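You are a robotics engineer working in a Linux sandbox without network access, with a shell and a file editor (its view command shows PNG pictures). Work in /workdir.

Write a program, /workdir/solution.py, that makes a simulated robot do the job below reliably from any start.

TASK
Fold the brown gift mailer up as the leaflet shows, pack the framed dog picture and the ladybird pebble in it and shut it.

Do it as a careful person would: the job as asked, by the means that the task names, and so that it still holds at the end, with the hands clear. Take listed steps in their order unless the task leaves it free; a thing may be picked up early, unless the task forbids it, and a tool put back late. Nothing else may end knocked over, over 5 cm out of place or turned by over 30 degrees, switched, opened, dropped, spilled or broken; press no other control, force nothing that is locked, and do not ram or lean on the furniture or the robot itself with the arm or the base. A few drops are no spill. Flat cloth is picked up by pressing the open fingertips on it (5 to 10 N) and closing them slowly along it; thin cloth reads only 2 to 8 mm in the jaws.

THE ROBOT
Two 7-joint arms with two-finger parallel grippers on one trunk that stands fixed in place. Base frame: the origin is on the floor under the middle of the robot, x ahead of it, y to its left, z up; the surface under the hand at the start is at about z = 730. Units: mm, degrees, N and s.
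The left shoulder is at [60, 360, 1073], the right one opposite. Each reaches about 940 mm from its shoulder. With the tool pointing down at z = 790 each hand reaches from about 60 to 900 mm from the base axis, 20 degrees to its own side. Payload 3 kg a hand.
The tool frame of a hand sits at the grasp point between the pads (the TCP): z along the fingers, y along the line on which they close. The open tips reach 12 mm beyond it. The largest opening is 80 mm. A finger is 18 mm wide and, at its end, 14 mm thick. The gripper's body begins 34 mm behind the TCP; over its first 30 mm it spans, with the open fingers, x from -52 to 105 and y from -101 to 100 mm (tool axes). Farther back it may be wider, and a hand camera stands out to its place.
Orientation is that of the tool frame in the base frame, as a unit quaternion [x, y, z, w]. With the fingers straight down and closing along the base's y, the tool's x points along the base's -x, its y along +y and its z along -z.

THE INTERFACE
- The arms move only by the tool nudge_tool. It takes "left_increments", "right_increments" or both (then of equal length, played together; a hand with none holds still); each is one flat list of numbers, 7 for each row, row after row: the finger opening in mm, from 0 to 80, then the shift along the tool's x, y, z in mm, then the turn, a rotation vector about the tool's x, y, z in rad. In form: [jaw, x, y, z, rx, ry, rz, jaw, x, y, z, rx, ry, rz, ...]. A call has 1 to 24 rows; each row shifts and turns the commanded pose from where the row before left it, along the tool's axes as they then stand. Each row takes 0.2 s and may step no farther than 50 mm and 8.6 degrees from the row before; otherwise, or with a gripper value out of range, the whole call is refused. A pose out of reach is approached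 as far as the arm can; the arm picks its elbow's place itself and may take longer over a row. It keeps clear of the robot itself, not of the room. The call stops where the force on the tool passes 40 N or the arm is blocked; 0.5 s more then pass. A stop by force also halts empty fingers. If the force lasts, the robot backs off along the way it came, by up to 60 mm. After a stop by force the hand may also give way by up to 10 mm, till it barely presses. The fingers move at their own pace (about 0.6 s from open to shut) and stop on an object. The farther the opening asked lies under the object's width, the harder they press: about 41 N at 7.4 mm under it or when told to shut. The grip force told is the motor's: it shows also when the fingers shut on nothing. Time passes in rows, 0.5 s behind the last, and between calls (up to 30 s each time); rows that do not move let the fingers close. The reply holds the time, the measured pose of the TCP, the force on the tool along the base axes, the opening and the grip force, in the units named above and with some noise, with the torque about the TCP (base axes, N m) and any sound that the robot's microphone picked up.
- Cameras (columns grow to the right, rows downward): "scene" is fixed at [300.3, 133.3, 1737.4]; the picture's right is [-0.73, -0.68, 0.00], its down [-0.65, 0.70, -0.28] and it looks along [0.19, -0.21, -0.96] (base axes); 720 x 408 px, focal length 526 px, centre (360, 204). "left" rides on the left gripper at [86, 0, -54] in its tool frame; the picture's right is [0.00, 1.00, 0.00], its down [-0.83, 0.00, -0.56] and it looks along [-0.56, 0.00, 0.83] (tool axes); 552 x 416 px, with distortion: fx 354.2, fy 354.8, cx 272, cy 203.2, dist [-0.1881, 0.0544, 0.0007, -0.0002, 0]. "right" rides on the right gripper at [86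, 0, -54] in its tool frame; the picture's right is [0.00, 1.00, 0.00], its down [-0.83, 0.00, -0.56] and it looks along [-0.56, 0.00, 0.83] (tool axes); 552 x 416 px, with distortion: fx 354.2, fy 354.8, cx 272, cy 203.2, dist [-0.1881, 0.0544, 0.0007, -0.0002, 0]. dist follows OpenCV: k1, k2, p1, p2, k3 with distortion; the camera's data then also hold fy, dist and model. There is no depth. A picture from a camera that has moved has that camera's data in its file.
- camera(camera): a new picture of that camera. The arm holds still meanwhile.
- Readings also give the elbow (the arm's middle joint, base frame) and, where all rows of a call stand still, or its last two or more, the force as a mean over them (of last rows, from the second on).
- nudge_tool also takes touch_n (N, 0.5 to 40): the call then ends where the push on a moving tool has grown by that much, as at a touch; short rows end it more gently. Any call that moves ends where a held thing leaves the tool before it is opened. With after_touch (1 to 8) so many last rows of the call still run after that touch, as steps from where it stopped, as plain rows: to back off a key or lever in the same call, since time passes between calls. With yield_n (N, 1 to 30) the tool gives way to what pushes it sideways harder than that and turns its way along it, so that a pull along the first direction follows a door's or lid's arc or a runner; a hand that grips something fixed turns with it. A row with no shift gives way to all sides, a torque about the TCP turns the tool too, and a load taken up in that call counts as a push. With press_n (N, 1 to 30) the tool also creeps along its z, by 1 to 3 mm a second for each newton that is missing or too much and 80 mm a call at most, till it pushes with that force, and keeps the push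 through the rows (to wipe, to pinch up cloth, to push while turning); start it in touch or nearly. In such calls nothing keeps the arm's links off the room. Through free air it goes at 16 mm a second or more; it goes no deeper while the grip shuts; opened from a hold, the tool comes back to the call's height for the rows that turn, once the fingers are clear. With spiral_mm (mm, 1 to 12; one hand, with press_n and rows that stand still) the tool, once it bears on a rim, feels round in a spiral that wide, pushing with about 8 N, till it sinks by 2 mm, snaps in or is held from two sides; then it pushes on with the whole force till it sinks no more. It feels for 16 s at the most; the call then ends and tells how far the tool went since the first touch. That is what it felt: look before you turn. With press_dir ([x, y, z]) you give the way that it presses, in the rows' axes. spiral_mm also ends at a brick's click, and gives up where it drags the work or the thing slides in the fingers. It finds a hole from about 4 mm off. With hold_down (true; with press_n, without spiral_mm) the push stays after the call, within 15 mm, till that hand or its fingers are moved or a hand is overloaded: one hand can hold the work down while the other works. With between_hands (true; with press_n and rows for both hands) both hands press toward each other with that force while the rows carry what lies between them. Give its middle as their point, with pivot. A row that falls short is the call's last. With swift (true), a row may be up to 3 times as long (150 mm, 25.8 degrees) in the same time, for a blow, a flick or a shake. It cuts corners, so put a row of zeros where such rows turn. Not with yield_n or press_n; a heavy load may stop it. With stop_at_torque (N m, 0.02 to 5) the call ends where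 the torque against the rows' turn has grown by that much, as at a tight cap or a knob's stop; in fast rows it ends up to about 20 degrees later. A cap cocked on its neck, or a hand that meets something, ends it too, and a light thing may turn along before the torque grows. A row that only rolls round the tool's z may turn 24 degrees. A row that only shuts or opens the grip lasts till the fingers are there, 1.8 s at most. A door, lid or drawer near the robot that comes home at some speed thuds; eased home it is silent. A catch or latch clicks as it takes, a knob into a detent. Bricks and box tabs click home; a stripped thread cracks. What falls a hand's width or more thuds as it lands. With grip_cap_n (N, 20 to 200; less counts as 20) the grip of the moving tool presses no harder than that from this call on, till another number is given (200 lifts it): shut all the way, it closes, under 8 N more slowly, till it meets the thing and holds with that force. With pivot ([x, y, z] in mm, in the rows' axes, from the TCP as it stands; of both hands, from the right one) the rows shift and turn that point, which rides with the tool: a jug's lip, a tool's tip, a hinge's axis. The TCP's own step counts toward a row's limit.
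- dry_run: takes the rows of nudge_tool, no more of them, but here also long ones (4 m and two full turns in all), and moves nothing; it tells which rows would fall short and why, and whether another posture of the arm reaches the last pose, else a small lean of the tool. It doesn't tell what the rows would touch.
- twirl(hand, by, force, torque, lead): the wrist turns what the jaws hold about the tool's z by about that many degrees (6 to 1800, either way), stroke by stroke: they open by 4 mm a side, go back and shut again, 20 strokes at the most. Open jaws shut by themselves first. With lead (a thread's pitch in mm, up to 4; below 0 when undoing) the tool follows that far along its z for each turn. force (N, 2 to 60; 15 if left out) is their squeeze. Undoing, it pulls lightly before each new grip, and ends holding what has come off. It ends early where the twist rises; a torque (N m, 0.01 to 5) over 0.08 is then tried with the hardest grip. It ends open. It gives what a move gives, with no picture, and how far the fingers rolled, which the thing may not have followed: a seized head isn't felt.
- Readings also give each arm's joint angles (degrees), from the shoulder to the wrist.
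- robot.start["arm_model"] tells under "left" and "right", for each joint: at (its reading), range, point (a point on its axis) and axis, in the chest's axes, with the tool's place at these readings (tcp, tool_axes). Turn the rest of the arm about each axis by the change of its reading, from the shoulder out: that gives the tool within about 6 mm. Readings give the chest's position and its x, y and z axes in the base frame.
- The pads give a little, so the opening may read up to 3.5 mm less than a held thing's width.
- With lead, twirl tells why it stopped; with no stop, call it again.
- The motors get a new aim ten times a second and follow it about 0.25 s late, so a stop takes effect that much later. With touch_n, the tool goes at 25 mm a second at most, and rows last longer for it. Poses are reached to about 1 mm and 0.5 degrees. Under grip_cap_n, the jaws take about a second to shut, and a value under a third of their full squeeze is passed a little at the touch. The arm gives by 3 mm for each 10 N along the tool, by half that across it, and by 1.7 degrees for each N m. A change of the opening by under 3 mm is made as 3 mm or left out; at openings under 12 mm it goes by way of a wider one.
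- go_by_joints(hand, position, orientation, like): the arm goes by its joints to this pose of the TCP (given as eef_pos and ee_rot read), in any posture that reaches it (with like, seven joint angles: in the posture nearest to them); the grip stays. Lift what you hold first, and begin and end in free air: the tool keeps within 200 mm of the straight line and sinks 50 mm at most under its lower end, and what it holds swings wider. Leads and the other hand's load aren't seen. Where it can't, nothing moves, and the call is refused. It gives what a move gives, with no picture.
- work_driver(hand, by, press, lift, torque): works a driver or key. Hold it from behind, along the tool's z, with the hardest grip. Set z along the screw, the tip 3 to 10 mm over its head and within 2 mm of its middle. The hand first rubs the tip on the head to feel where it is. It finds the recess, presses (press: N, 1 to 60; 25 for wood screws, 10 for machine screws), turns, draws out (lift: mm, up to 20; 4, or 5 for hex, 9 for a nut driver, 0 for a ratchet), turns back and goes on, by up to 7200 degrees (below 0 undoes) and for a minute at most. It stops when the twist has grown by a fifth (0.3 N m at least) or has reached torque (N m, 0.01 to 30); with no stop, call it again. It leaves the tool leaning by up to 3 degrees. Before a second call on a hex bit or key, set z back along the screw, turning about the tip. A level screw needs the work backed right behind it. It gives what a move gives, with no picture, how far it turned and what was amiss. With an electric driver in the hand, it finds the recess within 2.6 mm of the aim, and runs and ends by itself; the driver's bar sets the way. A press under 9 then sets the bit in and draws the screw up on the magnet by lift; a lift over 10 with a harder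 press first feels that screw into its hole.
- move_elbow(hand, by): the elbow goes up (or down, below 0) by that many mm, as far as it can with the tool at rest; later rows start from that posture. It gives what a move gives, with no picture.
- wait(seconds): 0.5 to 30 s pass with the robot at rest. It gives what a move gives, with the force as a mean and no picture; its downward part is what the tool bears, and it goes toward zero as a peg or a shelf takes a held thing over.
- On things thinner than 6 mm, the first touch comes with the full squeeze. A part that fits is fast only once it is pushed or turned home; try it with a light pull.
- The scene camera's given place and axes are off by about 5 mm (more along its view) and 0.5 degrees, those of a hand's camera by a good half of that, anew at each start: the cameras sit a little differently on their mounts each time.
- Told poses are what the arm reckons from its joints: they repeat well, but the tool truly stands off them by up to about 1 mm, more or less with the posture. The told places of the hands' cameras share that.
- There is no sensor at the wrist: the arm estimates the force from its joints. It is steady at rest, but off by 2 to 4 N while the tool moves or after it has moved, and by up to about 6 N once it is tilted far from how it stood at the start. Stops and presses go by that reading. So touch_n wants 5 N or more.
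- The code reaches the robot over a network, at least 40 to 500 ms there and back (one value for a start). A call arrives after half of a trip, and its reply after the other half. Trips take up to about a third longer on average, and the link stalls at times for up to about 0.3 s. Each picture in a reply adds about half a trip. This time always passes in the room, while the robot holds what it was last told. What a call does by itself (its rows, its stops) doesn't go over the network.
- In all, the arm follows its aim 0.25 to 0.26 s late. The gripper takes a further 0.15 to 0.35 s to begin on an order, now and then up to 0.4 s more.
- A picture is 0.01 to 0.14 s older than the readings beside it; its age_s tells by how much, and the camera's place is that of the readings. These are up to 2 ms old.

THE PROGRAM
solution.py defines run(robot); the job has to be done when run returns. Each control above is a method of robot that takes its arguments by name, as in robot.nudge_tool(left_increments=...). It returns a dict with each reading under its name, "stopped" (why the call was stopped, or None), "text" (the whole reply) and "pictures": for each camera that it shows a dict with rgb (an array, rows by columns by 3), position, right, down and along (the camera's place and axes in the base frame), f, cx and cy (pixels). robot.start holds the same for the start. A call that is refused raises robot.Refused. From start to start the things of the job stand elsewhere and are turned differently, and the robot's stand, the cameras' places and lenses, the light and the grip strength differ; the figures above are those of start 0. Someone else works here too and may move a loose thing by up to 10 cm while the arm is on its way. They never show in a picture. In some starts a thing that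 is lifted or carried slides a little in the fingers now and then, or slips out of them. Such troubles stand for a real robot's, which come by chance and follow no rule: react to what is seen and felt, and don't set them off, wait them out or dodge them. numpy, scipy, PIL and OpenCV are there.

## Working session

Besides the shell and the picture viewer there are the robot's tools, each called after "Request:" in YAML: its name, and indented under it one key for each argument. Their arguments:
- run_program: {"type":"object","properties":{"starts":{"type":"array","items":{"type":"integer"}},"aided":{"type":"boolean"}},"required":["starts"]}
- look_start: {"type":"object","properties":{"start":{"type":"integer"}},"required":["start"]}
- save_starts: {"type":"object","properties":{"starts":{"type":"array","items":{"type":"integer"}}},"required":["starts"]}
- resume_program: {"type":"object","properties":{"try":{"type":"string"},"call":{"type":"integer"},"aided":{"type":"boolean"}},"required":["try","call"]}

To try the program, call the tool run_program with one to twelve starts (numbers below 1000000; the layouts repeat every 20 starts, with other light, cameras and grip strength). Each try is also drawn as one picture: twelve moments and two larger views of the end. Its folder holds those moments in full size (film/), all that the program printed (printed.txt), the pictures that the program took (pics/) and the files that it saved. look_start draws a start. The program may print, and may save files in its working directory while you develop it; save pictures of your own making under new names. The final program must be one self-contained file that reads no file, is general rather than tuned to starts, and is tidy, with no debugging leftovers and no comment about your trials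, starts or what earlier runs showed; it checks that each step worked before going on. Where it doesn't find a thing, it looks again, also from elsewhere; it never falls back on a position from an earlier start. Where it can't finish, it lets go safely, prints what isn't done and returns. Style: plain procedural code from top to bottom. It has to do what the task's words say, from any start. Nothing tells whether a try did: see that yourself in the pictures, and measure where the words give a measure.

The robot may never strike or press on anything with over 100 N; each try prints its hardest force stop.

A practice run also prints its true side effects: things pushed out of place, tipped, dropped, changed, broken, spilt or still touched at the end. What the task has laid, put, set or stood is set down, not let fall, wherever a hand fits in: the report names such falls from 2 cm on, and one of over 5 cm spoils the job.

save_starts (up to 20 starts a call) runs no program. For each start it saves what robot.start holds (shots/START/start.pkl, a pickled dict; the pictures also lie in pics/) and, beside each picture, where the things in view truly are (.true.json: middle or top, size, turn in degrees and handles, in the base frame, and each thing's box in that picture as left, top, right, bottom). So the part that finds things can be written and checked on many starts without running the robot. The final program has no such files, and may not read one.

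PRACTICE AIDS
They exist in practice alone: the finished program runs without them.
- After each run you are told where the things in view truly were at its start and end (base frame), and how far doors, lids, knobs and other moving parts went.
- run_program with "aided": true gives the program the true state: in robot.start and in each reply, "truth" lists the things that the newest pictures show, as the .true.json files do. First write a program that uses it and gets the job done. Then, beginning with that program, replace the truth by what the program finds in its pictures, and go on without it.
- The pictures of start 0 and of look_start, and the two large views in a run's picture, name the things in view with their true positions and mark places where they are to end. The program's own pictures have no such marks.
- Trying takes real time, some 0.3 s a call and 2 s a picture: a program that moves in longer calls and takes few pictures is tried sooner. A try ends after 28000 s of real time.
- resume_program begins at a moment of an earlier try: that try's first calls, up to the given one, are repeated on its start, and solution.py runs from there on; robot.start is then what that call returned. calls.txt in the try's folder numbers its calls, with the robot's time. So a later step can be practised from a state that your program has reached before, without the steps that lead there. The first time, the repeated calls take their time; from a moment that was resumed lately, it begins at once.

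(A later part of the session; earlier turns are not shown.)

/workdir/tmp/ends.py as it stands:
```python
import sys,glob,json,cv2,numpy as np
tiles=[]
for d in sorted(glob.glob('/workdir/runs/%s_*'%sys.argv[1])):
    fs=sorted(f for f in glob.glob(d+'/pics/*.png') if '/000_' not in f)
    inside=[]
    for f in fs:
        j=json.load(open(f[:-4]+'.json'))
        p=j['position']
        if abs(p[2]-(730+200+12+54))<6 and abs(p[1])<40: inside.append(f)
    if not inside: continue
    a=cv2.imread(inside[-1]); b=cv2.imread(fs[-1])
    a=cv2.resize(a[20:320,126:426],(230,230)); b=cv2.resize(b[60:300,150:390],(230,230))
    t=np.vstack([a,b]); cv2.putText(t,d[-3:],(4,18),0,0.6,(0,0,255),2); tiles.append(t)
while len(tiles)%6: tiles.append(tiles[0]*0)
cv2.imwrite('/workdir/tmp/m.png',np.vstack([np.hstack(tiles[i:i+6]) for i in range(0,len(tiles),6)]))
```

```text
truly, at the end (base frame, mm): brown gift mailer right wall top middle [437.0, -86.0, 791.0], turned to 90.1 degrees (shut 90.0, open 0.0); brown gift mailer left wall top middle [438.0, 75.0, 791.0], turned to 90.0 degrees (shut 90.0, open 0.0); brown gift mailer right lid wing middle [438.0, -75.0, 768.0], turned to 95.9 degrees (shut 90.0, open 0.0); brown gift mailer right outer wall middle [437.0, -89.0, 761.0], turned to 89.5 degrees (shut 90.0, open 0.0); brown gift mailer left lid wing middle [439.0, 65.0, 768.0], turned to 94.6 degrees (shut 90.0, open 0.0); brown gift mailer left outer wall middle [438.0, 78.0, 761.0], turned to 89.5 degrees (shut 90.0, open 0.0); brown gift mailer right inner wall middle [437.0, -82.0, 762.0], turned to 89.2 degrees (shut 90.0, open 0.0); brown gift mailer left inner wall middle [438.0, 71.0, 762.0], turned to 89.3 degrees (shut 90.0, open 0.0); brown gift mailer lid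 middle [438.0, -5.0, 789.0], turned to 90.3 degrees (shut 90.0, open 0.0); brown gift mailer back wall middle [489.0, -6.0, 761.0], turned to 90.9 degrees (shut 90.0, open 0.0); brown gift mailer front wall middle [386.0, -5.0, 761.0], turned to 89.5 degrees (shut 90.0, open 0.0); teal painting smock middle [699.0, -317.0, 754.0], its own corners (two of the hem, then the upper outer ends) [[712.0, -221.0, 735.0], [787.0, -403.0, 733.0], [724.0, -360.0, 738.0], [644.0, -322.0, 733.0]], the middle of its top edge [765.0, -293.0, 731.0], 20% lying open; yellow painted t-shirt middle [696.0, 410.0, 762.0], its own corners (two of the hem, then the upper outer ends) [[617.0, 405.0, 731.0], [689.0, 414.0, 731.0], [745.0, 311.0, 731.0], [641.0, 486.0, 731.0]], the middle of its top edge [780.0, 387.0, 735.0], 20% lying open
truly, parts that move: brown gift mailer lid turns from 90 (shut) to 0 (open) degrees: -0 at the start, -0 to 90.3 on the way, 90.3 at the end; brown gift mailer tuck flap turns from 90 (shut) to 0 (open) degrees: -0 at the start, -3.2 to 107.3 on the way, 89.3 at the end; brown gift mailer left lid wing turns from 90 (shut) to 0 (open) degrees: 0 at the start, -0.1 to 164.2 on the way, 94.6 at the end; brown gift mailer back wall turns from 90 (shut) to 0 (open) degrees: -0 at the start, -0.4 to 144.5 on the way, 90.9 at the end; brown gift mailer left back ear turns from 90 (shut) to 0 (open) degrees: 0 at the start, -18.6 to 162.8 on the way, 89.4 at the end; brown gift mailer right lid wing turns from 90 (shut) to 0 (open) degrees: 0 at the start, -8.2 to 166.2 on the way, 95.9 at the end; brown gift mailer right back ear turns from 90 (shut) to 0 (open) degrees: 0 at the start, -18.6 to 160.5 on the way, 89.4 at the end; brown gift mailer left outer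 wall turns from 90 (shut) to 0 (open) degrees: -0 at the start, -0 to 90.5 on the way, 89.5 at the end
The mailer is folded, packed and shut.

start 5012: the program ran to its end; ended at 985 s after 409 calls; force stops 0; side effects: none; picture: runs/087_start5012/film.png
truly, at the start (base frame, mm): brown gift mailer middle [448.0, -43.0, 731.0], turned 136.0 degrees; framed dog picture middle [543.0, -303.0, 738.0], turned -65.0 degrees; brown gift mailer inside top [445.0, -46.0, 733.0], turned 136.0 degrees; ladybird pebble middle [524.0, 272.0, 740.0], turned -81.0 degrees; brown gift mailer right front ear middle [429.0, 85.0, 731.0], turned to -0.0 degrees (shut 90.0, open 0.0); brown gift mailer front wall middle [504.0, 15.0, 731.0], turned to 0.0 degrees (shut 90.0, open 0.0); brown gift mailer right outer wall middle [366.0, 35.0, 731.0], turned to -0.0 degrees (shut 90.0, open 0.0); brown gift mailer right wall top middle [343.0, 57.0, 731.0], turned to -0.0 degrees (shut 90.0, open 0.0); brown gift mailer right inner wall middle [319.0, 79.0, 731.0], turned to -0.0 degrees (shut 90.0, open 0.0); brown gift mailer left front ear middle [577.0, -56.0, 731.0], turned to -0.0 degrees (shut 90.0, open 0.0); brown gift mailer left inner wall middle [577.0, -166.0, 731.0], turned to -0.0 degrees (shut 90.0, open 0.0); teal painting smock middle [749.0, -367.0, 754.0], its own corners (two of the hem, then the upper outer ends) [[762.0, -271.0, 735.0], [837.0, -453.0, 733.0], [774.0, -410.0, 738.0], [694.0, -372.0, 733.0]], the middle of its top edge [815.0, -343.0, 731.0], 20% lying open; brown gift mailer right back ear middle [319.0, -30.0, 731.0], turned to 0.0 degrees (shut 90.0, open 0.0); brown gift mailer left wall top middle [554.0,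 -144.0, 731.0], turned to -0.0 degrees (shut 90.0, open 0.0); brown gift mailer left back ear middle [467.0, -171.0, 731.0], turned to 0.0 degrees (shut 90.0, open 0.0); brown gift mailer left outer wall middle [530.0, -121.0, 731.0], turned to -0.0 degrees (shut 90.0, open 0.0)
truly, at the end (base frame, mm): brown gift mailer middle [436.0, -5.0, 731.0], turned -90.0 degrees; brown gift mailer right wall top middle [435.0, -85.0, 791.0], turned to 89.7 degrees (shut 90.0, open 0.0); brown gift mailer left wall top middle [436.0, 75.0, 791.0], turned to 89.0 degrees (shut 90.0, open 0.0); brown gift mailer right lid wing middle [436.0, -75.0, 768.0], turned to 94.4 degrees (shut 90.0, open 0.0); brown gift mailer right outer wall middle [435.0, -89.0, 761.0], turned to 89.5 degrees (shut 90.0, open 0.0); brown gift mailer left lid wing middle [436.0, 66.0, 768.0], turned to 93.4 degrees (shut 90.0, open 0.0); brown gift mailer left outer wall middle [436.0, 78.0, 761.0], turned to 89.5 degrees (shut 90.0, open 0.0); brown gift mailer right inner wall middle [435.0, -81.0, 762.0], turned to 89.6 degrees (shut 90.0, open 0.0); brown gift mailer left inner wall middle [436.0, 71.0, 762.0], turned to 90.3 degrees (shut 90.0, open 0.0); brown gift mailer lid middle [436.0, -5.0, 789.0], turned to 90.1 degrees (shut 90.0, open 0.0); brown gift mailer back wall middle [486.0, -5.0, 761.0], turned to 91.0 degrees (shut 90.0, open 0.0); brown gift mailer front wall middle [384.0, -5.0, 761.0], turned to 89.3 degrees (shut 90.0, open 0.0); yellow painted t-shirt middle [746.0, 360.0, 762.0], its own corners (two of the hem, then the upper outer ends) [[667.0, 355.0, 731.0], [739.0, 364.0, 731.0], [795.0, 261.0, 731.0], [691.0, 436.0, 731.0]], the middle of its top edge [830.0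, 337.0, 735.0], 20% lying open
truly, parts that move: brown gift mailer right front ear turns from 90 (shut) to 0 (open) degrees: -0 at the start, -0 to 163.3 on the way, 89.4 at the end; brown gift mailer front wall turns from 90 (shut) to 0 (open) degrees: 0 at the start, 0 to 127 on the way, 89.3 at the end; brown gift mailer right outer wall turns from 90 (shut) to 0 (open) degrees: -0 at the start, -2.2 to 90.5 on the way, 89.5 at the end; brown gift mailer right wall top turns from 90 (shut) to 0 (open) degrees: -0 at the start, -0.5 to 99.4 on the way, 89.7 at the end; brown gift mailer right inner wall turns from 90 (shut) to 0 (open) degrees: -0 at the start, -0 to 108.9 on the way, 89.6 at the end; brown gift mailer left front ear turns from 90 (shut) to 0 (open) degrees: -0 at the start, -57 to 162.4 on the way, 89.4 at the end; brown gift mailer left inner wall turns from 90 (shut) to 0 (open) degrees: -0 at the start, -0 to 106.6 on the way, 90.3 at the end; brown gift mailer right back ear turns from 90 (shut) to 0 (open) degrees: 0 at the start, -14.3 to 162.1 on the way, 89.5 at the end
The mailer is folded, packed and shut.

start 5013: the program ran to its end; ended at 872 s after 442 calls; force stops 0; side effects: none; picture: runs/087_start5013/film.png
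truly, at the start (base frame, mm): brown gift mailer middle [452.0, -41.0, 731.0], turned -94.0 degrees; framed dog picture middle [523.0, -290.0, 738.0], turned -141.0 degrees; brown gift mailer inside top [456.0, -42.0, 733.0], turned -94.0 degrees; ladybird pebble middle [536.0, 242.0, 740.0], turned -96.0 degrees; brown gift mailer right lid wing middle [605.0, -147.0, 731.0], turned to 0.0 degrees (shut 90.0, open 0.0); brown gift mailer left lid wing middle [619.0, 40.0, 731.0], turned to 0.0 degrees (shut 90.0, open 0.0); yellow painted t-shirt middle [746.0, 359.0, 762.0], its own corners (two of the hem, then the upper outer ends) [[667.0, 355.0, 731.0], [739.0, 363.0, 731.0], [795.0, 261.0, 731.0], [691.0, 436.0, 731.0]], the middle of its top edge [830.0, 337.0, 735.0], 20% lying open; brown gift mailer right back ear middle [523.0, -149.0, 731.0], turned to 0.0 degrees (shut 90.0, open 0.0); brown gift mailer left back ear middle [539.0, 55.0, 731.0], turned to 0.0 degrees (shut 90.0, open 0.0); brown gift mailer left inner wall middle [465.0, 136.0, 731.0], turned to -0.0 degrees (shut 90.0, open 0.0); brown gift mailer left wall top middle [463.0, 104.0, 731.0], turned to -0.0 degrees (shut 90.0, open 0.0); brown gift mailer right inner wall middle [438.0, -219.0, 731.0], turned to -0.0 degrees (shut 90.0, open 0.0); brown gift mailer right wall top middle [441.0, -187.0, 731.0], turned to -0.0 degrees (shut 90.0, open 0.0); brown gift mailer right outer wall middle [443.0, -154.0, 731.0], turned to -0.0 degrees (shut 90.0, open 0.0); teal painting smock middle [749.0, -367.0, 754.0], its own corners (two of the hem, then the upper outer ends) [[762.0, -271.0, 735.0], [837.0, -453.0, 733.0], [773.0, -410.0, 738.0], [694.0, -373.0, 733.0]], the middle of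 its top edge [815.0, -343.0, 731.0], 20% lying open; brown gift mailer left outer wall middle [460.0, 71.0, 731.0], turned to -0.0 degrees (shut 90.0, open 0.0)
truly, at the end (base frame, mm): brown gift mailer right wall top middle [440.0, -85.0, 791.0], turned to 89.7 degrees (shut 90.0, open 0.0); brown gift mailer left wall top middle [441.0, 76.0, 791.0], turned to 89.7 degrees (shut 90.0, open 0.0); brown gift mailer right outer wall middle [440.0, -88.0, 761.0], turned to 89.5 degrees (shut 90.0, open 0.0); brown gift mailer right lid wing middle [441.0, -74.0, 768.0], turned to 97.4 degrees (shut 90.0, open 0.0); brown gift mailer left lid wing middle [442.0, 66.0, 768.0], turned to 93.6 degrees (shut 90.0, open 0.0); brown gift mailer left outer wall middle [441.0, 79.0, 761.0], turned to 89.5 degrees (shut 90.0, open 0.0); brown gift mailer right inner wall middle [440.0, -81.0, 762.0], turned to 89.6 degrees (shut 90.0, open 0.0); brown gift mailer left inner wall middle [441.0, 72.0, 762.0], turned to 89.6 degrees (shut 90.0, open 0.0); brown gift mailer lid middle [441.0, -5.0, 789.0], turned to 90.2 degrees (shut 90.0, open 0.0); brown gift mailer back wall middle [492.0, -5.0, 761.0], turned to 91.0 degrees (shut 90.0, open 0.0); brown gift mailer front wall middle [389.0, -4.0, 761.0], turned to 89.4 degrees (shut 90.0, open 0.0); yellow painted t-shirt middle [746.0, 359.0, 762.0], its own corners (two of the hem, then the upper outer ends) [[667.0, 355.0, 731.0], [739.0, 363.0, 731.0], [795.0, 261.0, 731.0], [691.0, 436.0, 731.0]], the middle of its top edge [830.0, 337.0, 735.0], 20% lying open
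truly, parts that move: brown gift mailer right lid wing turns from 90 (shut) to 0 (open) degrees: 0 at the start, -9.1 to 165.1 on the way, 97.4 at the end; brown gift mailer left lid wing turns from 90 (shut) to 0 (open) degrees: 0 at the start, -0.1 to 162.9 on the way, 93.6 at the end; brown gift mailer right back ear turns from 90 (shut) to 0 (open) degrees: 0 at the start, -16 to 161.4 on the way, 89.5 at the end; brown gift mailer left back ear turns from 90 (shut) to 0 (open) degrees: 0 at the start, -16 to 161.2 on the way, 89.5 at the end; brown gift mailer left inner wall turns from 90 (shut) to 0 (open) degrees: -0 at the start, -0 to 109 on the way, 89.6 at the end; brown gift mailer left wall top turns from 90 (shut) to 0 (open) degrees: -0 at the start, -0 to 98.8 on the way, 89.7 at the end; brown gift mailer right inner wall turns from 90 (shut) to 0 (open) degrees: -0 at the start, -0 to 108.8 on the way, 89.6 at the end; brown gift mailer right wall top turns from 90 (shut) to 0 (open) degrees: -0 at the start, -0.5 to 99.4 on the way, 89.7 at the end
Could not pack the pebble: the pebble is not gripped squarely
The mailer is folded, packed and shut.

start 5014: the program ran to its end; ended at 935 s after 398 calls; force stops 0; side effects: none; picture: runs/087_start5014/film.png
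truly, at the start (base frame, mm): brown gift mailer middle [595.0, 4.0, 731.0], turned -120.0 degrees; framed dog picture middle [660.0, -270.0, 738.0], turned 35.0 degrees; brown gift mailer inside top [598.0, 2.0, 733.0], turned -120.0 degrees; ladybird pebble middle [685.0, 271.0, 740.0], turned -73.0 degrees; brown gift mailer right inner wall middle [506.0, -151.0, 731.0], turned to -0.0 degrees (shut 90.0, open 0.0); brown gift mailer right wall top middle [522.0, -123.0, 731.0], turned to -0.0 degrees (shut 90.0, open 0.0); brown gift mailer left front ear middle [577.0, 132.0, 731.0], turned to -0.0 degrees (shut 90.0, open 0.0); brown gift mailer right outer wall middle [539.0, -94.0, 731.0], turned to -0.0 degrees (shut 90.0, open 0.0); brown gift mailer right back ear middle [613.0, -125.0, 731.0], turned to 0.0 degrees (shut 90.0, open 0.0); brown gift mailer left inner wall middle [683.0, 158.0, 731.0], turned to -0.0 degrees (shut 90.0, open 0.0); brown gift mailer left wall top middle [667.0, 130.0, 731.0], turned to -0.0 degrees (shut 90.0, open 0.0); brown gift mailer left outer wall middle [651.0, 102.0, 731.0], turned to -0.0 degrees (shut 90.0, open 0.0); brown gift mailer right front ear middle [475.0, -46.0, 731.0], turned to -0.0 degrees (shut 90.0, open 0.0); brown gift mailer front wall middle [525.0, 44.0, 731.0], turned to 0.0 degrees (shut 90.0, open 0.0); brown gift mailer right lid wing middle [688.0, -157.0, 731.0], turned to 0.0 degrees (shut 90.0, open 0.0); brown gift mailer back wall middle [665.0, -37.0, 731.0], turned to -0.0 degrees (shut 90.0, open 0.0)
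truly, at the end (base frame, mm): brown gift mailer middle [475.0, -1.0, 731.0], turned -90.0 degrees; brown gift mailer left wall top middle [475.0, 79.0, 791.0], turned to 89.1 degrees (shut 90.0, open 0.0); brown gift mailer right wall top middle [476.0, -81.0, 791.0], turned to 89.0 degrees (shut 90.0, open 0.0); brown gift mailer left outer wall middle [475.0, 83.0, 761.0], turned to 89.5 degrees (shut 90.0, open 0.0); brown gift mailer left lid wing middle [476.0, 69.0, 768.0], turned to 96.2 degrees (shut 90.0, open 0.0); brown gift mailer right outer wall middle [476.0, -84.0, 761.0], turned to 89.5 degrees (shut 90.0, open 0.0); brown gift mailer right lid wing middle [477.0, -71.0, 768.0], turned to 95.7 degrees (shut 90.0, open 0.0); brown gift mailer left inner wall middle [475.0, 75.0, 762.0], turned to 90.2 degrees (shut 90.0, open 0.0); brown gift mailer right inner wall middle [476.0, -77.0, 762.0], turned to 90.3 degrees (shut 90.0, open 0.0); brown gift mailer lid middle [476.0, -1.0, 789.0], turned to 90.6 degrees (shut 90.0, open 0.0); brown gift mailer tuck flap middle [427.0, -1.0, 762.0], turned to 89.0 degrees (shut 90.0, open 0.0); brown gift mailer back wall middle [526.0, -1.0, 761.0], turned to 90.6 degrees (shut 90.0, open 0.0); brown gift mailer front wall middle [424.0, -1.0, 761.0], turned to 89.4 degrees (shut 90.0, open 0.0)
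truly, parts that move: brown gift mailer right inner wall turns from 90 (shut) to 0 (open) degrees: -0 at the start, -0 to 106.5 on the way, 90.3 at the end; brown gift mailer right wall top turns from 90 (shut) to 0 (open) degrees: -0 at the start, -0.4 to 99.4 on the way, 89 at the end; brown gift mailer left front ear turns from 90 (shut) to 0 (open) degrees: -0 at the start, -0 to 165.1 on the way, 89.4 at the end; brown gift mailer right outer wall turns from 90 (shut) to 0 (open) degrees: -0 at the start, -2 to 90.5 on the way, 89.5 at the end; brown gift mailer right back ear turns from 90 (shut) to 0 (open) degrees: 0 at the start, -18.6 to 161.3 on the way, 89.4 at the end; brown gift mailer left inner wall turns from 90 (shut) to 0 (open) degrees: -0 at the start, -0 to 106.6 on the way, 90.2 at the end; brown gift mailer left wall top turns from 90 (shut) to 0 (open) degrees: -0 at the start, -0 to 98.6 on the way, 89.1 at the end; brown gift mailer left outer wall turns from 90 (shut) to 0 (open) degrees: -0 at the start, -0 to 90.4 on the way, 89.5 at the end
The mailer is folded, packed and shut.

start 5018: the program ran to its end; ended at 899 s after 451 calls; force stops 1, the hardest at 40 N; side effects: none; picture: runs/087_start5018/film.png
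truly, at the start (base frame, mm): brown gift mailer middle [408.0, -5.0, 731.0], turned -72.0 degrees; framed dog picture middle [477.0, -253.0, 738.0], turned -109.0 degrees; brown gift mailer inside top [412.0, -4.0, 733.0], turned -72.0 degrees; ladybird pebble middle [483.0, 345.0, 740.0], turned -89.0 degrees; brown gift mailer left lid wing middle [533.0, 133.0, 731.0], turned to 0.0 degrees (shut 90.0, open 0.0); brown gift mailer left back ear middle [453.0, 117.0, 731.0], turned to 0.0 degrees (shut 90.0, open 0.0); brown gift mailer left inner wall middle [355.0, 165.0, 731.0], turned to -0.0 degrees (shut 90.0, open 0.0); brown gift mailer left wall top middle [364.0, 134.0, 731.0], turned to -0.0 degrees (shut 90.0, open 0.0); brown gift mailer right back ear middle [515.0, -78.0, 731.0], turned to 0.0 degrees (shut 90.0, open 0.0); teal painting smock middle [699.0, -317.0, 754.0], its own corners (two of the hem, then the upper outer ends) [[712.0, -221.0, 735.0], [787.0, -403.0, 733.0], [723.0, -360.0, 738.0], [644.0, -323.0, 733.0]], the middle of its top edge [765.0, -293.0, 731.0], 20% lying open; brown gift mailer right lid wing middle [590.0, -45.0, 731.0], turned to 0.0 degrees (shut 90.0, open 0.0); brown gift mailer right inner wall middle [462.0, -174.0, 731.0], turned to -0.0 degrees (shut 90.0, open 0.0); brown gift mailer left outer wall middle [374.0, 103.0, 731.0], turned to -0.0 degrees (shut 90.0, open 0.0); brown gift mailer right wall top middle [452.0, -144.0, 731.0], turned to -0.0 degrees (shut 90.0, open 0.0); brown gift mailer right outer wall middle [442.0, -113.0, 731.0], turned to -0.0 degrees (shut 90.0, open 0.0); brown gift mailer lid middle [561.0, 44.0, 731.0], turned to -0.0 degrees (shut 90.0, open 0.0)
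truly, at the end (base frame, mm): brown gift mailer middle [439.0, -3.0, 731.0], turned -91.0 degrees; brown gift mailer left wall top middle [440.0, 77.0, 791.0], turned to 89.5 degrees (shut 90.0, open 0.0); brown gift mailer right wall top middle [438.0, -83.0, 791.0], turned to 89.2 degrees (shut 90.0, open 0.0); brown gift mailer left lid wing middle [441.0, 67.0, 768.0], turned to 94.8 degrees (shut 90.0, open 0.0); brown gift mailer left outer wall middle [440.0, 81.0, 761.0], turned to 89.5 degrees (shut 90.0, open 0.0); brown gift mailer right lid wing middle [439.0, -73.0, 768.0], turned to 94.8 degrees (shut 90.0, open 0.0); brown gift mailer right outer wall middle [438.0, -86.0, 761.0], turned to 89.5 degrees (shut 90.0, open 0.0); brown gift mailer left inner wall middle [440.0, 73.0, 762.0], turned to 89.8 degrees (shut 90.0, open 0.0); brown gift mailer right inner wall middle [438.0, -79.0, 762.0], turned to 90.1 degrees (shut 90.0, open 0.0); brown gift mailer lid middle [440.0, -3.0, 789.0], turned to 90.5 degrees (shut 90.0, open 0.0); brown gift mailer back wall middle [490.0, -3.0, 761.0], turned to 90.7 degrees (shut 90.0, open 0.0); brown gift mailer front wall middle [387.0, -2.0, 761.0], turned to 89.6 degrees (shut 90.0, open 0.0); teal painting smock middle [699.0, -317.0, 754.0], its own corners (two of the hem, then the upper outer ends) [[712.0, -221.0, 735.0], [787.0, -403.0, 733.0], [723.0, -360.0, 738.0], [644.0, -323.0, 733.0]], the middle of its top edge [765.0, -293.0, 731.0], 20% lying open; yellow painted t-shirt middle [696.0, 409.0, 762.0], its own corners (two of the hem, then the upper outer ends) [[617.0, 405.0, 731.0], [689.0, 413.0, 731.0], [745.0, 311.0, 731.0], [641.0, 486.0, 731.0]], the middle of its top edge [780.0, 387.0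, 735.0], 20% lying open
truly, parts that move: brown gift mailer left lid wing turns from 90 (shut) to 0 (open) degrees: 0 at the start, -0.2 to 165.8 on the way, 94.8 at the end; brown gift mailer left back ear turns from 90 (shut) to 0 (open) degrees: 0 at the start, -18.7 to 158.7 on the way, 89.4 at the end; brown gift mailer left inner wall turns from 90 (shut) to 0 (open) degrees: -0 at the start, -0 to 104.5 on the way, 89.8 at the end; brown gift mailer left wall top turns from 90 (shut) to 0 (open) degrees: -0 at the start, -0 to 98.9 on the way, 89.5 at the end; brown gift mailer right back ear turns from 90 (shut) to 0 (open) degrees: 0 at the start, -18.7 to 159.9 on the way, 89.4 at the end; brown gift mailer right lid wing turns from 90 (shut) to 0 (open) degrees: 0 at the start, -3.5 to 165.9 on the way, 94.8 at the end; brown gift mailer right inner wall turns from 90 (shut) to 0 (open) degrees: -0 at the start, -0 to 107.2 on the way, 90.1 at the end; brown gift mailer left outer wall turns from 90 (shut) to 0 (open) degrees: -0 at the start, -0 to 90.5 on the way, 89.5 at the end
Could not fold the front wall: the front panel stands at only 17 degrees
Could not crease the back wall: stopped in row 4 (left hand): the force on the tool passed its limit at 40 N (the readings are from after the stop); the commanded pose is now the measured one
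The mailer is folded, packed and shut.

start 5019: the program ran to its end; ended at 897 s after 400 calls; force stops 0; side effects: none; picture: runs/087_start5019/film.png
truly, at the start (base frame, mm): brown gift mailer middle [431.0, 110.0, 731.0], turned -65.0 degrees; framed dog picture middle [512.0, -249.0, 738.0], turned 72.0 degrees; brown gift mailer inside top [434.0, 111.0, 733.0], turned -65.0 degrees; ladybird pebble middle [489.0, 352.0, 740.0], turned -119.0 degrees; teal painting smock middle [699.0, -317.0, 754.0], its own corners (two of the hem, then the upper outer ends) [[712.0, -221.0, 735.0], [787.0, -403.0, 733.0], [724.0, -360.0, 738.0], [644.0, -322.0, 733.0]], the middle of its top edge [765.0, -293.0, 731.0], 20% lying open; brown gift mailer right inner wall middle [506.0, -51.0, 731.0], turned to -0.0 degrees (shut 90.0, open 0.0); brown gift mailer left lid wing middle [536.0, 262.0, 731.0], turned to 0.0 degrees (shut 90.0, open 0.0); brown gift mailer left back ear middle [459.0, 236.0, 731.0], turned to 0.0 degrees (shut 90.0, open 0.0); brown gift mailer left inner wall middle [355.0, 271.0, 731.0], turned to -0.0 degrees (shut 90.0, open 0.0); mailer leaflet middle [797.0, 16.0, 863.0], turned -99.0 degrees; brown gift mailer left wall top middle [369.0, 242.0, 731.0], turned to -0.0 degrees (shut 90.0, open 0.0); brown gift mailer right wall top middle [493.0, -22.0, 731.0], turned to -0.0 degrees (shut 90.0, open 0.0); brown gift mailer left outer wall middle [383.0, 212.0, 731.0], turned to -0.0 degrees (shut 90.0, open 0.0); brown gift mailer right outer wall middle [479.0, 7.0, 731.0], turned to -0.0 degrees (shut 90.0, open 0.0); brown gift mailer right back ear middle [546.0, 51.0, 731.0], turned to 0.0 degrees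 (shut 90.0, open 0.0); brown gift mailer lid middle [576.0, 178.0, 731.0], turned to -0.0 degrees (shut 90.0, open 0.0)
truly, at the end (base frame, mm): brown gift mailer right wall top middle [434.0, -80.0, 791.0], turned to 89.6 degrees (shut 90.0, open 0.0); brown gift mailer left wall top middle [441.0, 80.0, 791.0], turned to 90.3 degrees (shut 90.0, open 0.0); brown gift mailer right outer wall middle [434.0, -83.0, 761.0], turned to 89.5 degrees (shut 90.0, open 0.0); brown gift mailer left outer wall middle [441.0, 84.0, 761.0], turned to 89.5 degrees (shut 90.0, open 0.0); brown gift mailer right lid wing middle [436.0, -69.0, 768.0], turned to 96.4 degrees (shut 90.0, open 0.0); brown gift mailer left lid wing middle [442.0, 70.0, 768.0], turned to 95.9 degrees (shut 90.0, open 0.0); brown gift mailer right inner wall middle [434.0, -76.0, 762.0], turned to 89.8 degrees (shut 90.0, open 0.0); brown gift mailer left inner wall middle [441.0, 76.0, 762.0], turned to 89.0 degrees (shut 90.0, open 0.0); brown gift mailer lid middle [438.0, 0.0, 789.0], turned to 90.6 degrees (shut 90.0, open 0.0); brown gift mailer back wall middle [489.0, -2.0, 761.0], turned to 90.7 degrees (shut 90.0, open 0.0); brown gift mailer front wall middle [386.0, 2.0, 761.0], turned to 89.6 degrees (shut 90.0, open 0.0); teal painting smock middle [699.0, -317.0, 754.0], its own corners (two of the hem, then the upper outer ends) [[712.0, -221.0, 735.0], [787.0, -403.0, 733.0], [724.0, -360.0, 738.0], [644.0, -322.0, 733.0]], the middle of its top edge [765.0, -293.0, 731.0], 20% lying open; yellow painted t-shirt middle [696.0, 410.0, 762.0], its own corners (two of the hem, then the upper outer ends) [[617.0, 405.0, 731.0], [689.0, 414.0, 731.0], [745.0, 311.0, 731.0], [641.0, 486.0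, 731.0]], the middle of its top edge [780.0, 387.0, 735.0], 20% lying open
truly, parts that move: brown gift mailer right inner wall turns from 90 (shut) to 0 (open) degrees: -0 at the start, -0 to 107.1 on the way, 89.8 at the end; brown gift mailer left lid wing turns from 90 (shut) to 0 (open) degrees: 0 at the start, -0.1 to 165.4 on the way, 95.9 at the end; brown gift mailer left back ear turns from 90 (shut) to 0 (open) degrees: 0 at the start, -17.7 to 161.1 on the way, 89.4 at the end; brown gift mailer left inner wall turns from 90 (shut) to 0 (open) degrees: -0 at the start, -0 to 108.8 on the way, 89 at the end; brown gift mailer left wall top turns from 90 (shut) to 0 (open) degrees: -0 at the start, -0 to 98.6 on the way, 90.3 at the end; brown gift mailer right wall top turns from 90 (shut) to 0 (open) degrees: -0 at the start, -0.4 to 99.4 on the way, 89.6 at the end; brown gift mailer left outer wall turns from 90 (shut) to 0 (open) degrees: -0 at the start, -0 to 90.5 on the way, 89.5 at the end; brown gift mailer right outer wall turns from 90 (shut) to 0 (open) degrees: -0 at the start, -1.8 to 90.4 on the way, 89.5 at the end
The mailer is folded, packed and shut.

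start 5000: the program ran to its end; ended at 908 s after 397 calls; force stops 0; side effects: none; picture: runs/087_start5000/film.png
truly, at the start (base frame, mm): brown gift mailer middle [470.0, -55.0, 731.0], turned -109.0 degrees; framed dog picture middle [528.0, -292.0, 738.0], turned -144.0 degrees; brown gift mailer inside top [474.0, -56.0, 733.0], turned -109.0 degrees; ladybird pebble middle [545.0, 339.0, 740.0], turned -91.0 degrees; brown gift mailer right back ear middle [512.0, -177.0, 731.0], turned to 0.0 degrees (shut 90.0, open 0.0); brown gift mailer right lid wing middle [592.0, -195.0, 731.0], turned to 0.0 degrees (shut 90.0, open 0.0); brown gift mailer left inner wall middle [528.0, 113.0, 731.0], turned to -0.0 degrees (shut 90.0, open 0.0); brown gift mailer left wall top middle [517.0, 83.0, 731.0], turned to -0.0 degrees (shut 90.0, open 0.0); brown gift mailer right wall top middle [423.0, -193.0, 731.0], turned to -0.0 degrees (shut 90.0, open 0.0); brown gift mailer right outer wall middle [433.0, -162.0, 731.0], turned to -0.0 degrees (shut 90.0, open 0.0); brown gift mailer right inner wall middle [412.0, -223.0, 731.0], turned to -0.0 degrees (shut 90.0, open 0.0); brown gift mailer left outer wall middle [507.0, 52.0, 731.0], turned to -0.0 degrees (shut 90.0, open 0.0); brown gift mailer left front ear middle [428.0, 68.0, 731.0], turned to -0.0 degrees (shut 90.0, open 0.0); brown gift mailer lid middle [622.0, -107.0, 731.0], turned to -0.0 degrees (shut 90.0, open 0.0); brown gift mailer back wall middle [547.0, -81.0, 731.0], turned to -0.0 degrees (shut 90.0, open 0.0); brown gift mailer left back ear middle [578.0, 16.0, 731.0], turned to 0.0 degrees (shut 90.0, open 0.0)
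truly, at the end (base frame, mm): brown gift mailer middle [436.0, -3.0, 731.0], turned -88.0 degrees; brown gift mailer left wall top middle [433.0, 77.0, 791.0], turned to 89.1 degrees (shut 90.0, open 0.0); brown gift mailer right wall top middle [439.0, -83.0, 790.0], turned to 90.6 degrees (shut 90.0, open 0.0); brown gift mailer left lid wing middle [434.0, 67.0, 768.0], turned to 94.6 degrees (shut 90.0, open 0.0); brown gift mailer left outer wall middle [433.0, 80.0, 761.0], turned to 89.5 degrees (shut 90.0, open 0.0); brown gift mailer right lid wing middle [440.0, -73.0, 768.0], turned to 94.5 degrees (shut 90.0, open 0.0); brown gift mailer right outer wall middle [439.0, -87.0, 761.0], turned to 89.5 degrees (shut 90.0, open 0.0); brown gift mailer left inner wall middle [433.0, 73.0, 762.0], turned to 90.2 degrees (shut 90.0, open 0.0); brown gift mailer right inner wall middle [439.0, -79.0, 762.0], turned to 88.7 degrees (shut 90.0, open 0.0); brown gift mailer lid middle [436.0, -3.0, 789.0], turned to 90.3 degrees (shut 90.0, open 0.0); brown gift mailer back wall middle [487.0, -1.0, 761.0], turned to 90.9 degrees (shut 90.0, open 0.0); brown gift mailer front wall middle [384.0, -5.0, 761.0], turned to 89.5 degrees (shut 90.0, open 0.0); teal painting smock middle [749.0, -317.0, 754.0], its own corners (two of the hem, then the upper outer ends) [[762.0, -221.0, 735.0], [837.0, -403.0, 733.0], [774.0, -360.0, 738.0], [694.0, -322.0, 733.0]], the middle of its top edge [815.0, -293.0, 731.0], 20% lying open
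truly, parts that move: brown gift mailer right back ear turns from 90 (shut) to 0 (open) degrees: 0 at the start, -16.2 to 160.5 on the way, 89.5 at the end; brown gift mailer right lid wing turns from 90 (shut) to 0 (open) degrees: 0 at the start, -10.2 to 165.9 on the way, 94.5 at the end; brown gift mailer left inner wall turns from 90 (shut) to 0 (open) degrees: -0 at the start, -0 to 109.2 on the way, 90.2 at the end; brown gift mailer left wall top turns from 90 (shut) to 0 (open) degrees: -0 at the start, -0 to 98.7 on the way, 89.1 at the end; brown gift mailer right wall top turns from 90 (shut) to 0 (open) degrees: -0 at the start, -0.4 to 99.4 on the way, 90.6 at the end; brown gift mailer right outer wall turns from 90 (shut) to 0 (open) degrees: -0 at the start, -3.7 to 90.4 on the way, 89.5 at the end; brown gift mailer right inner wall turns from 90 (shut) to 0 (open) degrees: -0 at the start, -0 to 108.6 on the way, 88.7 at the end; brown gift mailer left outer wall turns from 90 (shut) to 0 (open) degrees: -0 at the start, -0 to 90.5 on the way, 89.5 at the end
The mailer is folded, packed and shut.

start 5004: the program ran to its end; ended at 817 s after 424 calls; force stops 0; side effects: none; picture: runs/087_start5004/film.png
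truly, at the start (base frame, mm): brown gift mailer middle [530.0, 83.0, 731.0], turned -101.0 degrees; framed dog picture middle [569.0, -217.0, 738.0], turned -160.0 degrees; brown gift mailer inside top [534.0, 82.0, 733.0], turned -101.0 degrees; ladybird pebble middle [595.0, 335.0, 740.0], turned -106.0 degrees; teal painting smock middle [799.0, -317.0, 754.0], its own corners (two of the hem, then the upper outer ends) [[812.0, -221.0, 735.0], [887.0, -403.0, 733.0], [824.0, -360.0, 738.0], [744.0, -322.0, 733.0]], the middle of its top edge [865.0, -293.0, 731.0], 20% lying open; brown gift mailer left inner wall middle [566.0, 257.0, 731.0], turned to -0.0 degrees (shut 90.0, open 0.0); brown gift mailer right lid wing middle [669.0, -41.0, 731.0], turned to 0.0 degrees (shut 90.0, open 0.0); brown gift mailer left wall top middle [559.0, 226.0, 731.0], turned to -0.0 degrees (shut 90.0, open 0.0); brown gift mailer left front ear middle [473.0, 199.0, 731.0], turned to -0.0 degrees (shut 90.0, open 0.0); brown gift mailer left outer wall middle [553.0, 194.0, 731.0], turned to -0.0 degrees (shut 90.0, open 0.0); brown gift mailer right back ear middle [588.0, -33.0, 731.0], turned to 0.0 degrees (shut 90.0, open 0.0); brown gift mailer right inner wall middle [495.0, -92.0, 731.0], turned to -0.0 degrees (shut 90.0, open 0.0); brown gift mailer right wall top middle [501.0, -60.0, 731.0], turned to -0.0 degrees (shut 90.0, open 0.0); brown gift mailer left back ear middle [629.0, 167.0, 731.0], turned to 0.0 degrees (shut 90.0, open 0.0); brown gift mailer right outer wall middle [508.0, -28.0, 731.0], turned to -0.0 degrees (shut 90.0, open 0.0); brown gift mailer front wall middle [451.0, 99.0, 731.0], turned to 0.0 degrees (shut 90.0, open 0.0)
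truly, at the end (base frame, mm): brown gift mailer right wall top middle [439.0, -76.0, 790.0], turned to 90.7 degrees (shut 90.0, open 0.0); brown gift mailer left wall top middle [441.0, 85.0, 790.0], turned to 90.5 degrees (shut 90.0, open 0.0); brown gift mailer right lid wing middle [440.0, -66.0, 768.0], turned to 94.6 degrees (shut 90.0, open 0.0); brown gift mailer right outer wall middle [439.0, -79.0, 761.0], turned to 89.5 degrees (shut 90.0, open 0.0); brown gift mailer left lid wing middle [442.0, 75.0, 768.0], turned to 94.9 degrees (shut 90.0, open 0.0); brown gift mailer left outer wall middle [441.0, 88.0, 761.0], turned to 89.5 degrees (shut 90.0, open 0.0); brown gift mailer right inner wall middle [439.0, -72.0, 762.0], turned to 88.6 degrees (shut 90.0, open 0.0); brown gift mailer left inner wall middle [441.0, 81.0, 762.0], turned to 88.8 degrees (shut 90.0, open 0.0); brown gift mailer lid middle [440.0, 5.0, 789.0], turned to 90.2 degrees (shut 90.0, open 0.0); brown gift mailer tuck flap middle [391.0, 5.0, 762.0], turned to 89.4 degrees (shut 90.0, open 0.0); brown gift mailer back wall middle [491.0, 4.0, 761.0], turned to 91.0 degrees (shut 90.0, open 0.0); brown gift mailer front wall middle [388.0, 5.0, 761.0], turned to 89.4 degrees (shut 90.0, open 0.0)
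truly, parts that move: brown gift mailer left inner wall turns from 90 (shut) to 0 (open) degrees: -0 at the start, -0 to 108.7 on the way, 88.8 at the end; brown gift mailer right lid wing turns from 90 (shut) to 0 (open) degrees: 0 at the start, -11.8 to 164.2 on the way, 94.6 at the end; brown gift mailer left wall top turns from 90 (shut) to 0 (open) degrees: -0 at the start, -0 to 97.6 on the way, 90.5 at the end; brown gift mailer left front ear turns from 90 (shut) to 0 (open) degrees: -0 at the start, -0 to 162.8 on the way, 89.4 at the end; brown gift mailer left outer wall turns from 90 (shut) to 0 (open) degrees: -0 at the start, -0 to 90.5 on the way, 89.5 at the end; brown gift mailer right back ear turns from 90 (shut) to 0 (open) degrees: 0 at the start, -16.1 to 161.6 on the way, 89.5 at the end; brown gift mailer right inner wall turns from 90 (shut) to 0 (open) degrees: -0 at the start, -0 to 109.6 on the way, 88.6 at the end; brown gift mailer right wall top turns from 90 (shut) to 0 (open) degrees: -0 at the start, -0.4 to 99.2 on the way, 90.7 at the end
Could not move the pebble aside: the pebble is not gripped squarely
Could not lock the right side: stopped in row 4 (left hand): the held thing left the tool; the commanded pose is now the measured one
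The mailer is folded, packed and shut.

start 5011: the program ran to its end; ended at 957 s after 398 calls; force stops 0; side effects: none; picture: runs/087_start5011/film.png
truly, at the start (base frame, mm): brown gift mailer middle [494.0, 174.0, 731.0], turned -142.0 degrees; framed dog picture middle [586.0, -260.0, 738.0], turned 95.0 degrees; brown gift mailer inside top [496.0, 171.0, 733.0], turned -142.0 degrees; ladybird pebble middle [549.0, 356.0, 740.0], turned -92.0 degrees; brown gift mailer left front ear middle [524.0, 300.0, 731.0], turned to -0.0 degrees (shut 90.0, open 0.0); brown gift mailer front wall middle [443.0, 237.0, 731.0], turned to 0.0 degrees (shut 90.0, open 0.0); brown gift mailer left outer wall middle [582.0, 244.0, 731.0], turned to -0.0 degrees (shut 90.0, open 0.0); brown gift mailer left wall top middle [608.0, 265.0, 731.0], turned to -0.0 degrees (shut 90.0, open 0.0); brown gift mailer right lid wing middle [520.0, -10.0, 731.0], turned to 0.0 degrees (shut 90.0, open 0.0); brown gift mailer left inner wall middle [633.0, 285.0, 731.0], turned to -0.0 degrees (shut 90.0, open 0.0); brown gift mailer tuck flap middle [640.0, -11.0, 731.0], turned to -0.0 degrees (shut 90.0, open 0.0); brown gift mailer left back ear middle [623.0, 176.0, 731.0], turned to 0.0 degrees (shut 90.0, open 0.0); brown gift mailer right front ear middle [364.0, 173.0, 731.0], turned to -0.0 degrees (shut 90.0, open 0.0); brown gift mailer right back ear middle [463.0, 48.0, 731.0], turned to 0.0 degrees (shut 90.0, open 0.0); brown gift mailer lid middle [593.0, 49.0, 731.0], turned to -0.0 degrees (shut 90.0, open 0.0); brown gift mailer back wall middle [544.0, 111.0, 731.0], turned to -0.0 degrees (shut 90.0, open 0.0)
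truly, at the end (base frame, mm): brown gift mailer right wall top middle [433.0, -82.0, 791.0], turned to 90.1 degrees (shut 90.0, open 0.0); brown gift mailer left wall top middle [435.0, 79.0, 791.0], turned to 89.4 degrees (shut 90.0, open 0.0); brown gift mailer right lid wing middle [434.0, -71.0, 768.0], turned to 95.5 degrees (shut 90.0, open 0.0); brown gift mailer right outer wall middle [433.0, -85.0, 761.0], turned to 89.5 degrees (shut 90.0, open 0.0); brown gift mailer left outer wall middle [435.0, 82.0, 761.0], turned to 89.5 degrees (shut 90.0, open 0.0); brown gift mailer left lid wing middle [435.0, 68.0, 768.0], turned to 97.1 degrees (shut 90.0, open 0.0); brown gift mailer right inner wall middle [433.0, -78.0, 762.0], turned to 89.2 degrees (shut 90.0, open 0.0); brown gift mailer left inner wall middle [435.0, 75.0, 762.0], turned to 89.9 degrees (shut 90.0, open 0.0); brown gift mailer lid middle [435.0, -1.0, 789.0], turned to 90.2 degrees (shut 90.0, open 0.0); brown gift mailer back wall middle [485.0, -2.0, 761.0], turned to 90.9 degrees (shut 90.0, open 0.0); brown gift mailer front wall middle [382.0, -1.0, 761.0], turned to 89.5 degrees (shut 90.0, open 0.0); teal painting smock middle [749.0, -267.0, 754.0], its own corners (two of the hem, then the upper outer ends) [[762.0, -171.0, 735.0], [837.0, -353.0, 733.0], [774.0, -310.0, 738.0], [694.0, -272.0, 733.0]], the middle of its top edge [815.0, -243.0, 731.0], 20% lying open
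truly, parts that move: brown gift mailer left front ear turns from 90 (shut) to 0 (open) degrees: -0 at the start, -3.5 to 164.7 on the way, 89.4 at the end; brown gift mailer front wall turns from 90 (shut) to 0 (open) degrees: 0 at the start, 0 to 136.4 on the way, 89.5 at the end; brown gift mailer left outer wall turns from 90 (shut) to 0 (open) degrees: -0 at the start, -0 to 90.5 on the way, 89.5 at the end; brown gift mailer left wall top turns from 90 (shut) to 0 (open) degrees: -0 at the start, -0 to 98.1 on the way, 89.4 at the end; brown gift mailer right lid wing turns from 90 (shut) to 0 (open) degrees: 0 at the start, -8 to 164 on the way, 95.5 at the end; brown gift mailer left inner wall turns from 90 (shut) to 0 (open) degrees: -0 at the start, -0 to 106.4 on the way, 89.9 at the end; brown gift mailer tuck flap turns from 90 (shut) to 0 (open) degrees: -0 at the start, -3.5 to 107.6 on the way, 89.4 at the end; brown gift mailer left back ear turns from 90 (shut) to 0 (open) degrees: 0 at the start, -16.4 to 161.5 on the way, 89.5 at the end
The mailer is folded, packed and shut.

start 5016: the program ran to its end; ended at 951 s after 421 calls; force stops 0; side effects: none; picture: runs/087_start5016/film.png
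truly, at the start (base frame, mm): brown gift mailer middle [462.0, 6.0, 731.0], turned -97.0 degrees; framed dog picture middle [628.0, -216.0, 738.0], turned -30.0 degrees; brown gift mailer inside top [466.0, 5.0, 733.0], turned -97.0 degrees; ladybird pebble middle [614.0, 368.0, 740.0], turned -98.0 degrees; brown gift mailer right back ear middle [529.0, -106.0, 731.0], turned to 0.0 degrees (shut 90.0, open 0.0); brown gift mailer right wall top middle [445.0, -139.0, 731.0], turned to -0.0 degrees (shut 90.0, open 0.0); brown gift mailer right outer wall middle [449.0, -107.0, 731.0], turned to -0.0 degrees (shut 90.0, open 0.0); brown gift mailer right inner wall middle [441.0, -171.0, 731.0], turned to -0.0 degrees (shut 90.0, open 0.0); brown gift mailer right lid wing middle [611.0, -106.0, 731.0], turned to 0.0 degrees (shut 90.0, open 0.0); brown gift mailer back wall middle [543.0, -4.0, 731.0], turned to -0.0 degrees (shut 90.0, open 0.0); brown gift mailer right front ear middle [371.0, -87.0, 731.0], turned to -0.0 degrees (shut 90.0, open 0.0); brown gift mailer lid middle [622.0, -14.0, 731.0], turned to -0.0 degrees (shut 90.0, open 0.0); brown gift mailer front wall middle [382.0, 15.0, 731.0], turned to 0.0 degrees (shut 90.0, open 0.0); brown gift mailer tuck flap middle [697.0, -23.0, 731.0], turned to -0.0 degrees (shut 90.0, open 0.0); brown gift mailer left back ear middle [554.0, 98.0, 731.0], turned to 0.0 degrees (shut 90.0, open 0.0); brown gift mailer left lid wing middle [633.0, 79.0, 731.0], turned to 0.0 degrees (shut 90.0, open 0.0)
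truly, at the end (base frame, mm): brown gift mailer middle [441.0, -2.0, 731.0], turned -89.0 degrees; brown gift mailer left wall top middle [440.0, 78.0, 791.0], turned to 89.7 degrees (shut 90.0, open 0.0); brown gift mailer right wall top middle [442.0, -82.0, 791.0], turned to 89.3 degrees (shut 90.0, open 0.0); brown gift mailer left lid wing middle [441.0, 68.0, 768.0], turned to 95.5 degrees (shut 90.0, open 0.0); brown gift mailer right lid wing middle [443.0, -72.0, 768.0], turned to 95.0 degrees (shut 90.0, open 0.0); brown gift mailer left outer wall middle [440.0, 82.0, 761.0], turned to 89.5 degrees (shut 90.0, open 0.0); brown gift mailer right outer wall middle [442.0, -85.0, 761.0], turned to 89.5 degrees (shut 90.0, open 0.0); brown gift mailer right inner wall middle [442.0, -78.0, 762.0], turned to 90.0 degrees (shut 90.0, open 0.0); brown gift mailer left inner wall middle [440.0, 75.0, 762.0], turned to 89.6 degrees (shut 90.0, open 0.0); brown gift mailer lid middle [442.0, -2.0, 790.0], turned to 90.1 degrees (shut 90.0, open 0.0); brown gift mailer back wall middle [492.0, -1.0, 761.0], turned to 90.9 degrees (shut 90.0, open 0.0); brown gift mailer front wall middle [389.0, -3.0, 761.0], turned to 89.5 degrees (shut 90.0, open 0.0)
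truly, parts that move: brown gift mailer right back ear turns from 90 (shut) to 0 (open) degrees: 0 at the start, -18.5 to 161.5 on the way, 89.4 at the end; brown gift mailer right wall top turns from 90 (shut) to 0 (open) degrees: -0 at the start, -0.4 to 99.4 on the way, 89.3 at the end; brown gift mailer right outer wall turns from 90 (shut) to 0 (open) degrees: -0 at the start, -2 to 90.4 on the way, 89.5 at the end; brown gift mailer right inner wall turns from 90 (shut) to 0 (open) degrees: -0 at the start, -0 to 103.4 on the way, 90 at the end; brown gift mailer right lid wing turns from 90 (shut) to 0 (open) degrees: 0 at the start, -9.2 to 169.6 on the way, 95 at the end; brown gift mailer back wall turns from 90 (shut) to 0 (open) degrees: -0 at the start, -0.3 to 144.5 on the way, 90.9 at the end; brown gift mailer right front ear turns from 90 (shut) to 0 (open) degrees: -0 at the start, -0 to 164.4 on the way, 89.4 at the end; brown gift mailer lid turns from 90 (shut) to 0 (open) degrees: -0 at the start, -0 to 90.1 on the way, 90.1 at the end
Could not fold the front wall: the front panel stands at only 15 degrees
The mailer is folded, packed and shut.
```

```bash
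cd /workdir; mkdir -p dev/old/v12; cp dev/[a-g]_*.py dev/old/v12/; cp solution.py dev/old/v12/solution_087.py; cmp solution.py runs/087_start5016/solution.py && echo "solution.py is the tested file"; python3 tmp/ends.py 087; grep -H "Could not\|Not done" runs/087_*/printed.txt | sed 's/runs.087_start//; s/.printed.txt//; s/; the commanded.*//' | cut -c1-150
```

```text
solution.py is the tested file
5004:Could not move the pebble aside: the pebble is not gripped squarely
5004:Could not lock the right side: stopped in row 4 (left hand): the held thing left the tool
5005:Could not move the picture aside: the picture is not gripped squarely
5005:Could not move the pebble aside: stopped in row 9 (left hand): the held thing left the tool
5005:Could not pack the pebble: stopped in row 5 (left hand): the held thing left the tool
5013:Could not pack the pebble: the pebble is not gripped squarely
5016:Could not fold the front wall: the front panel stands at only 15 degrees
5018:Could not fold the front wall: the front panel stands at only 17 degrees
5018:Could not crease the back wall: stopped in row 4 (left hand): the force on the tool passed its limit at 40 N (the readings are from after the sto
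```

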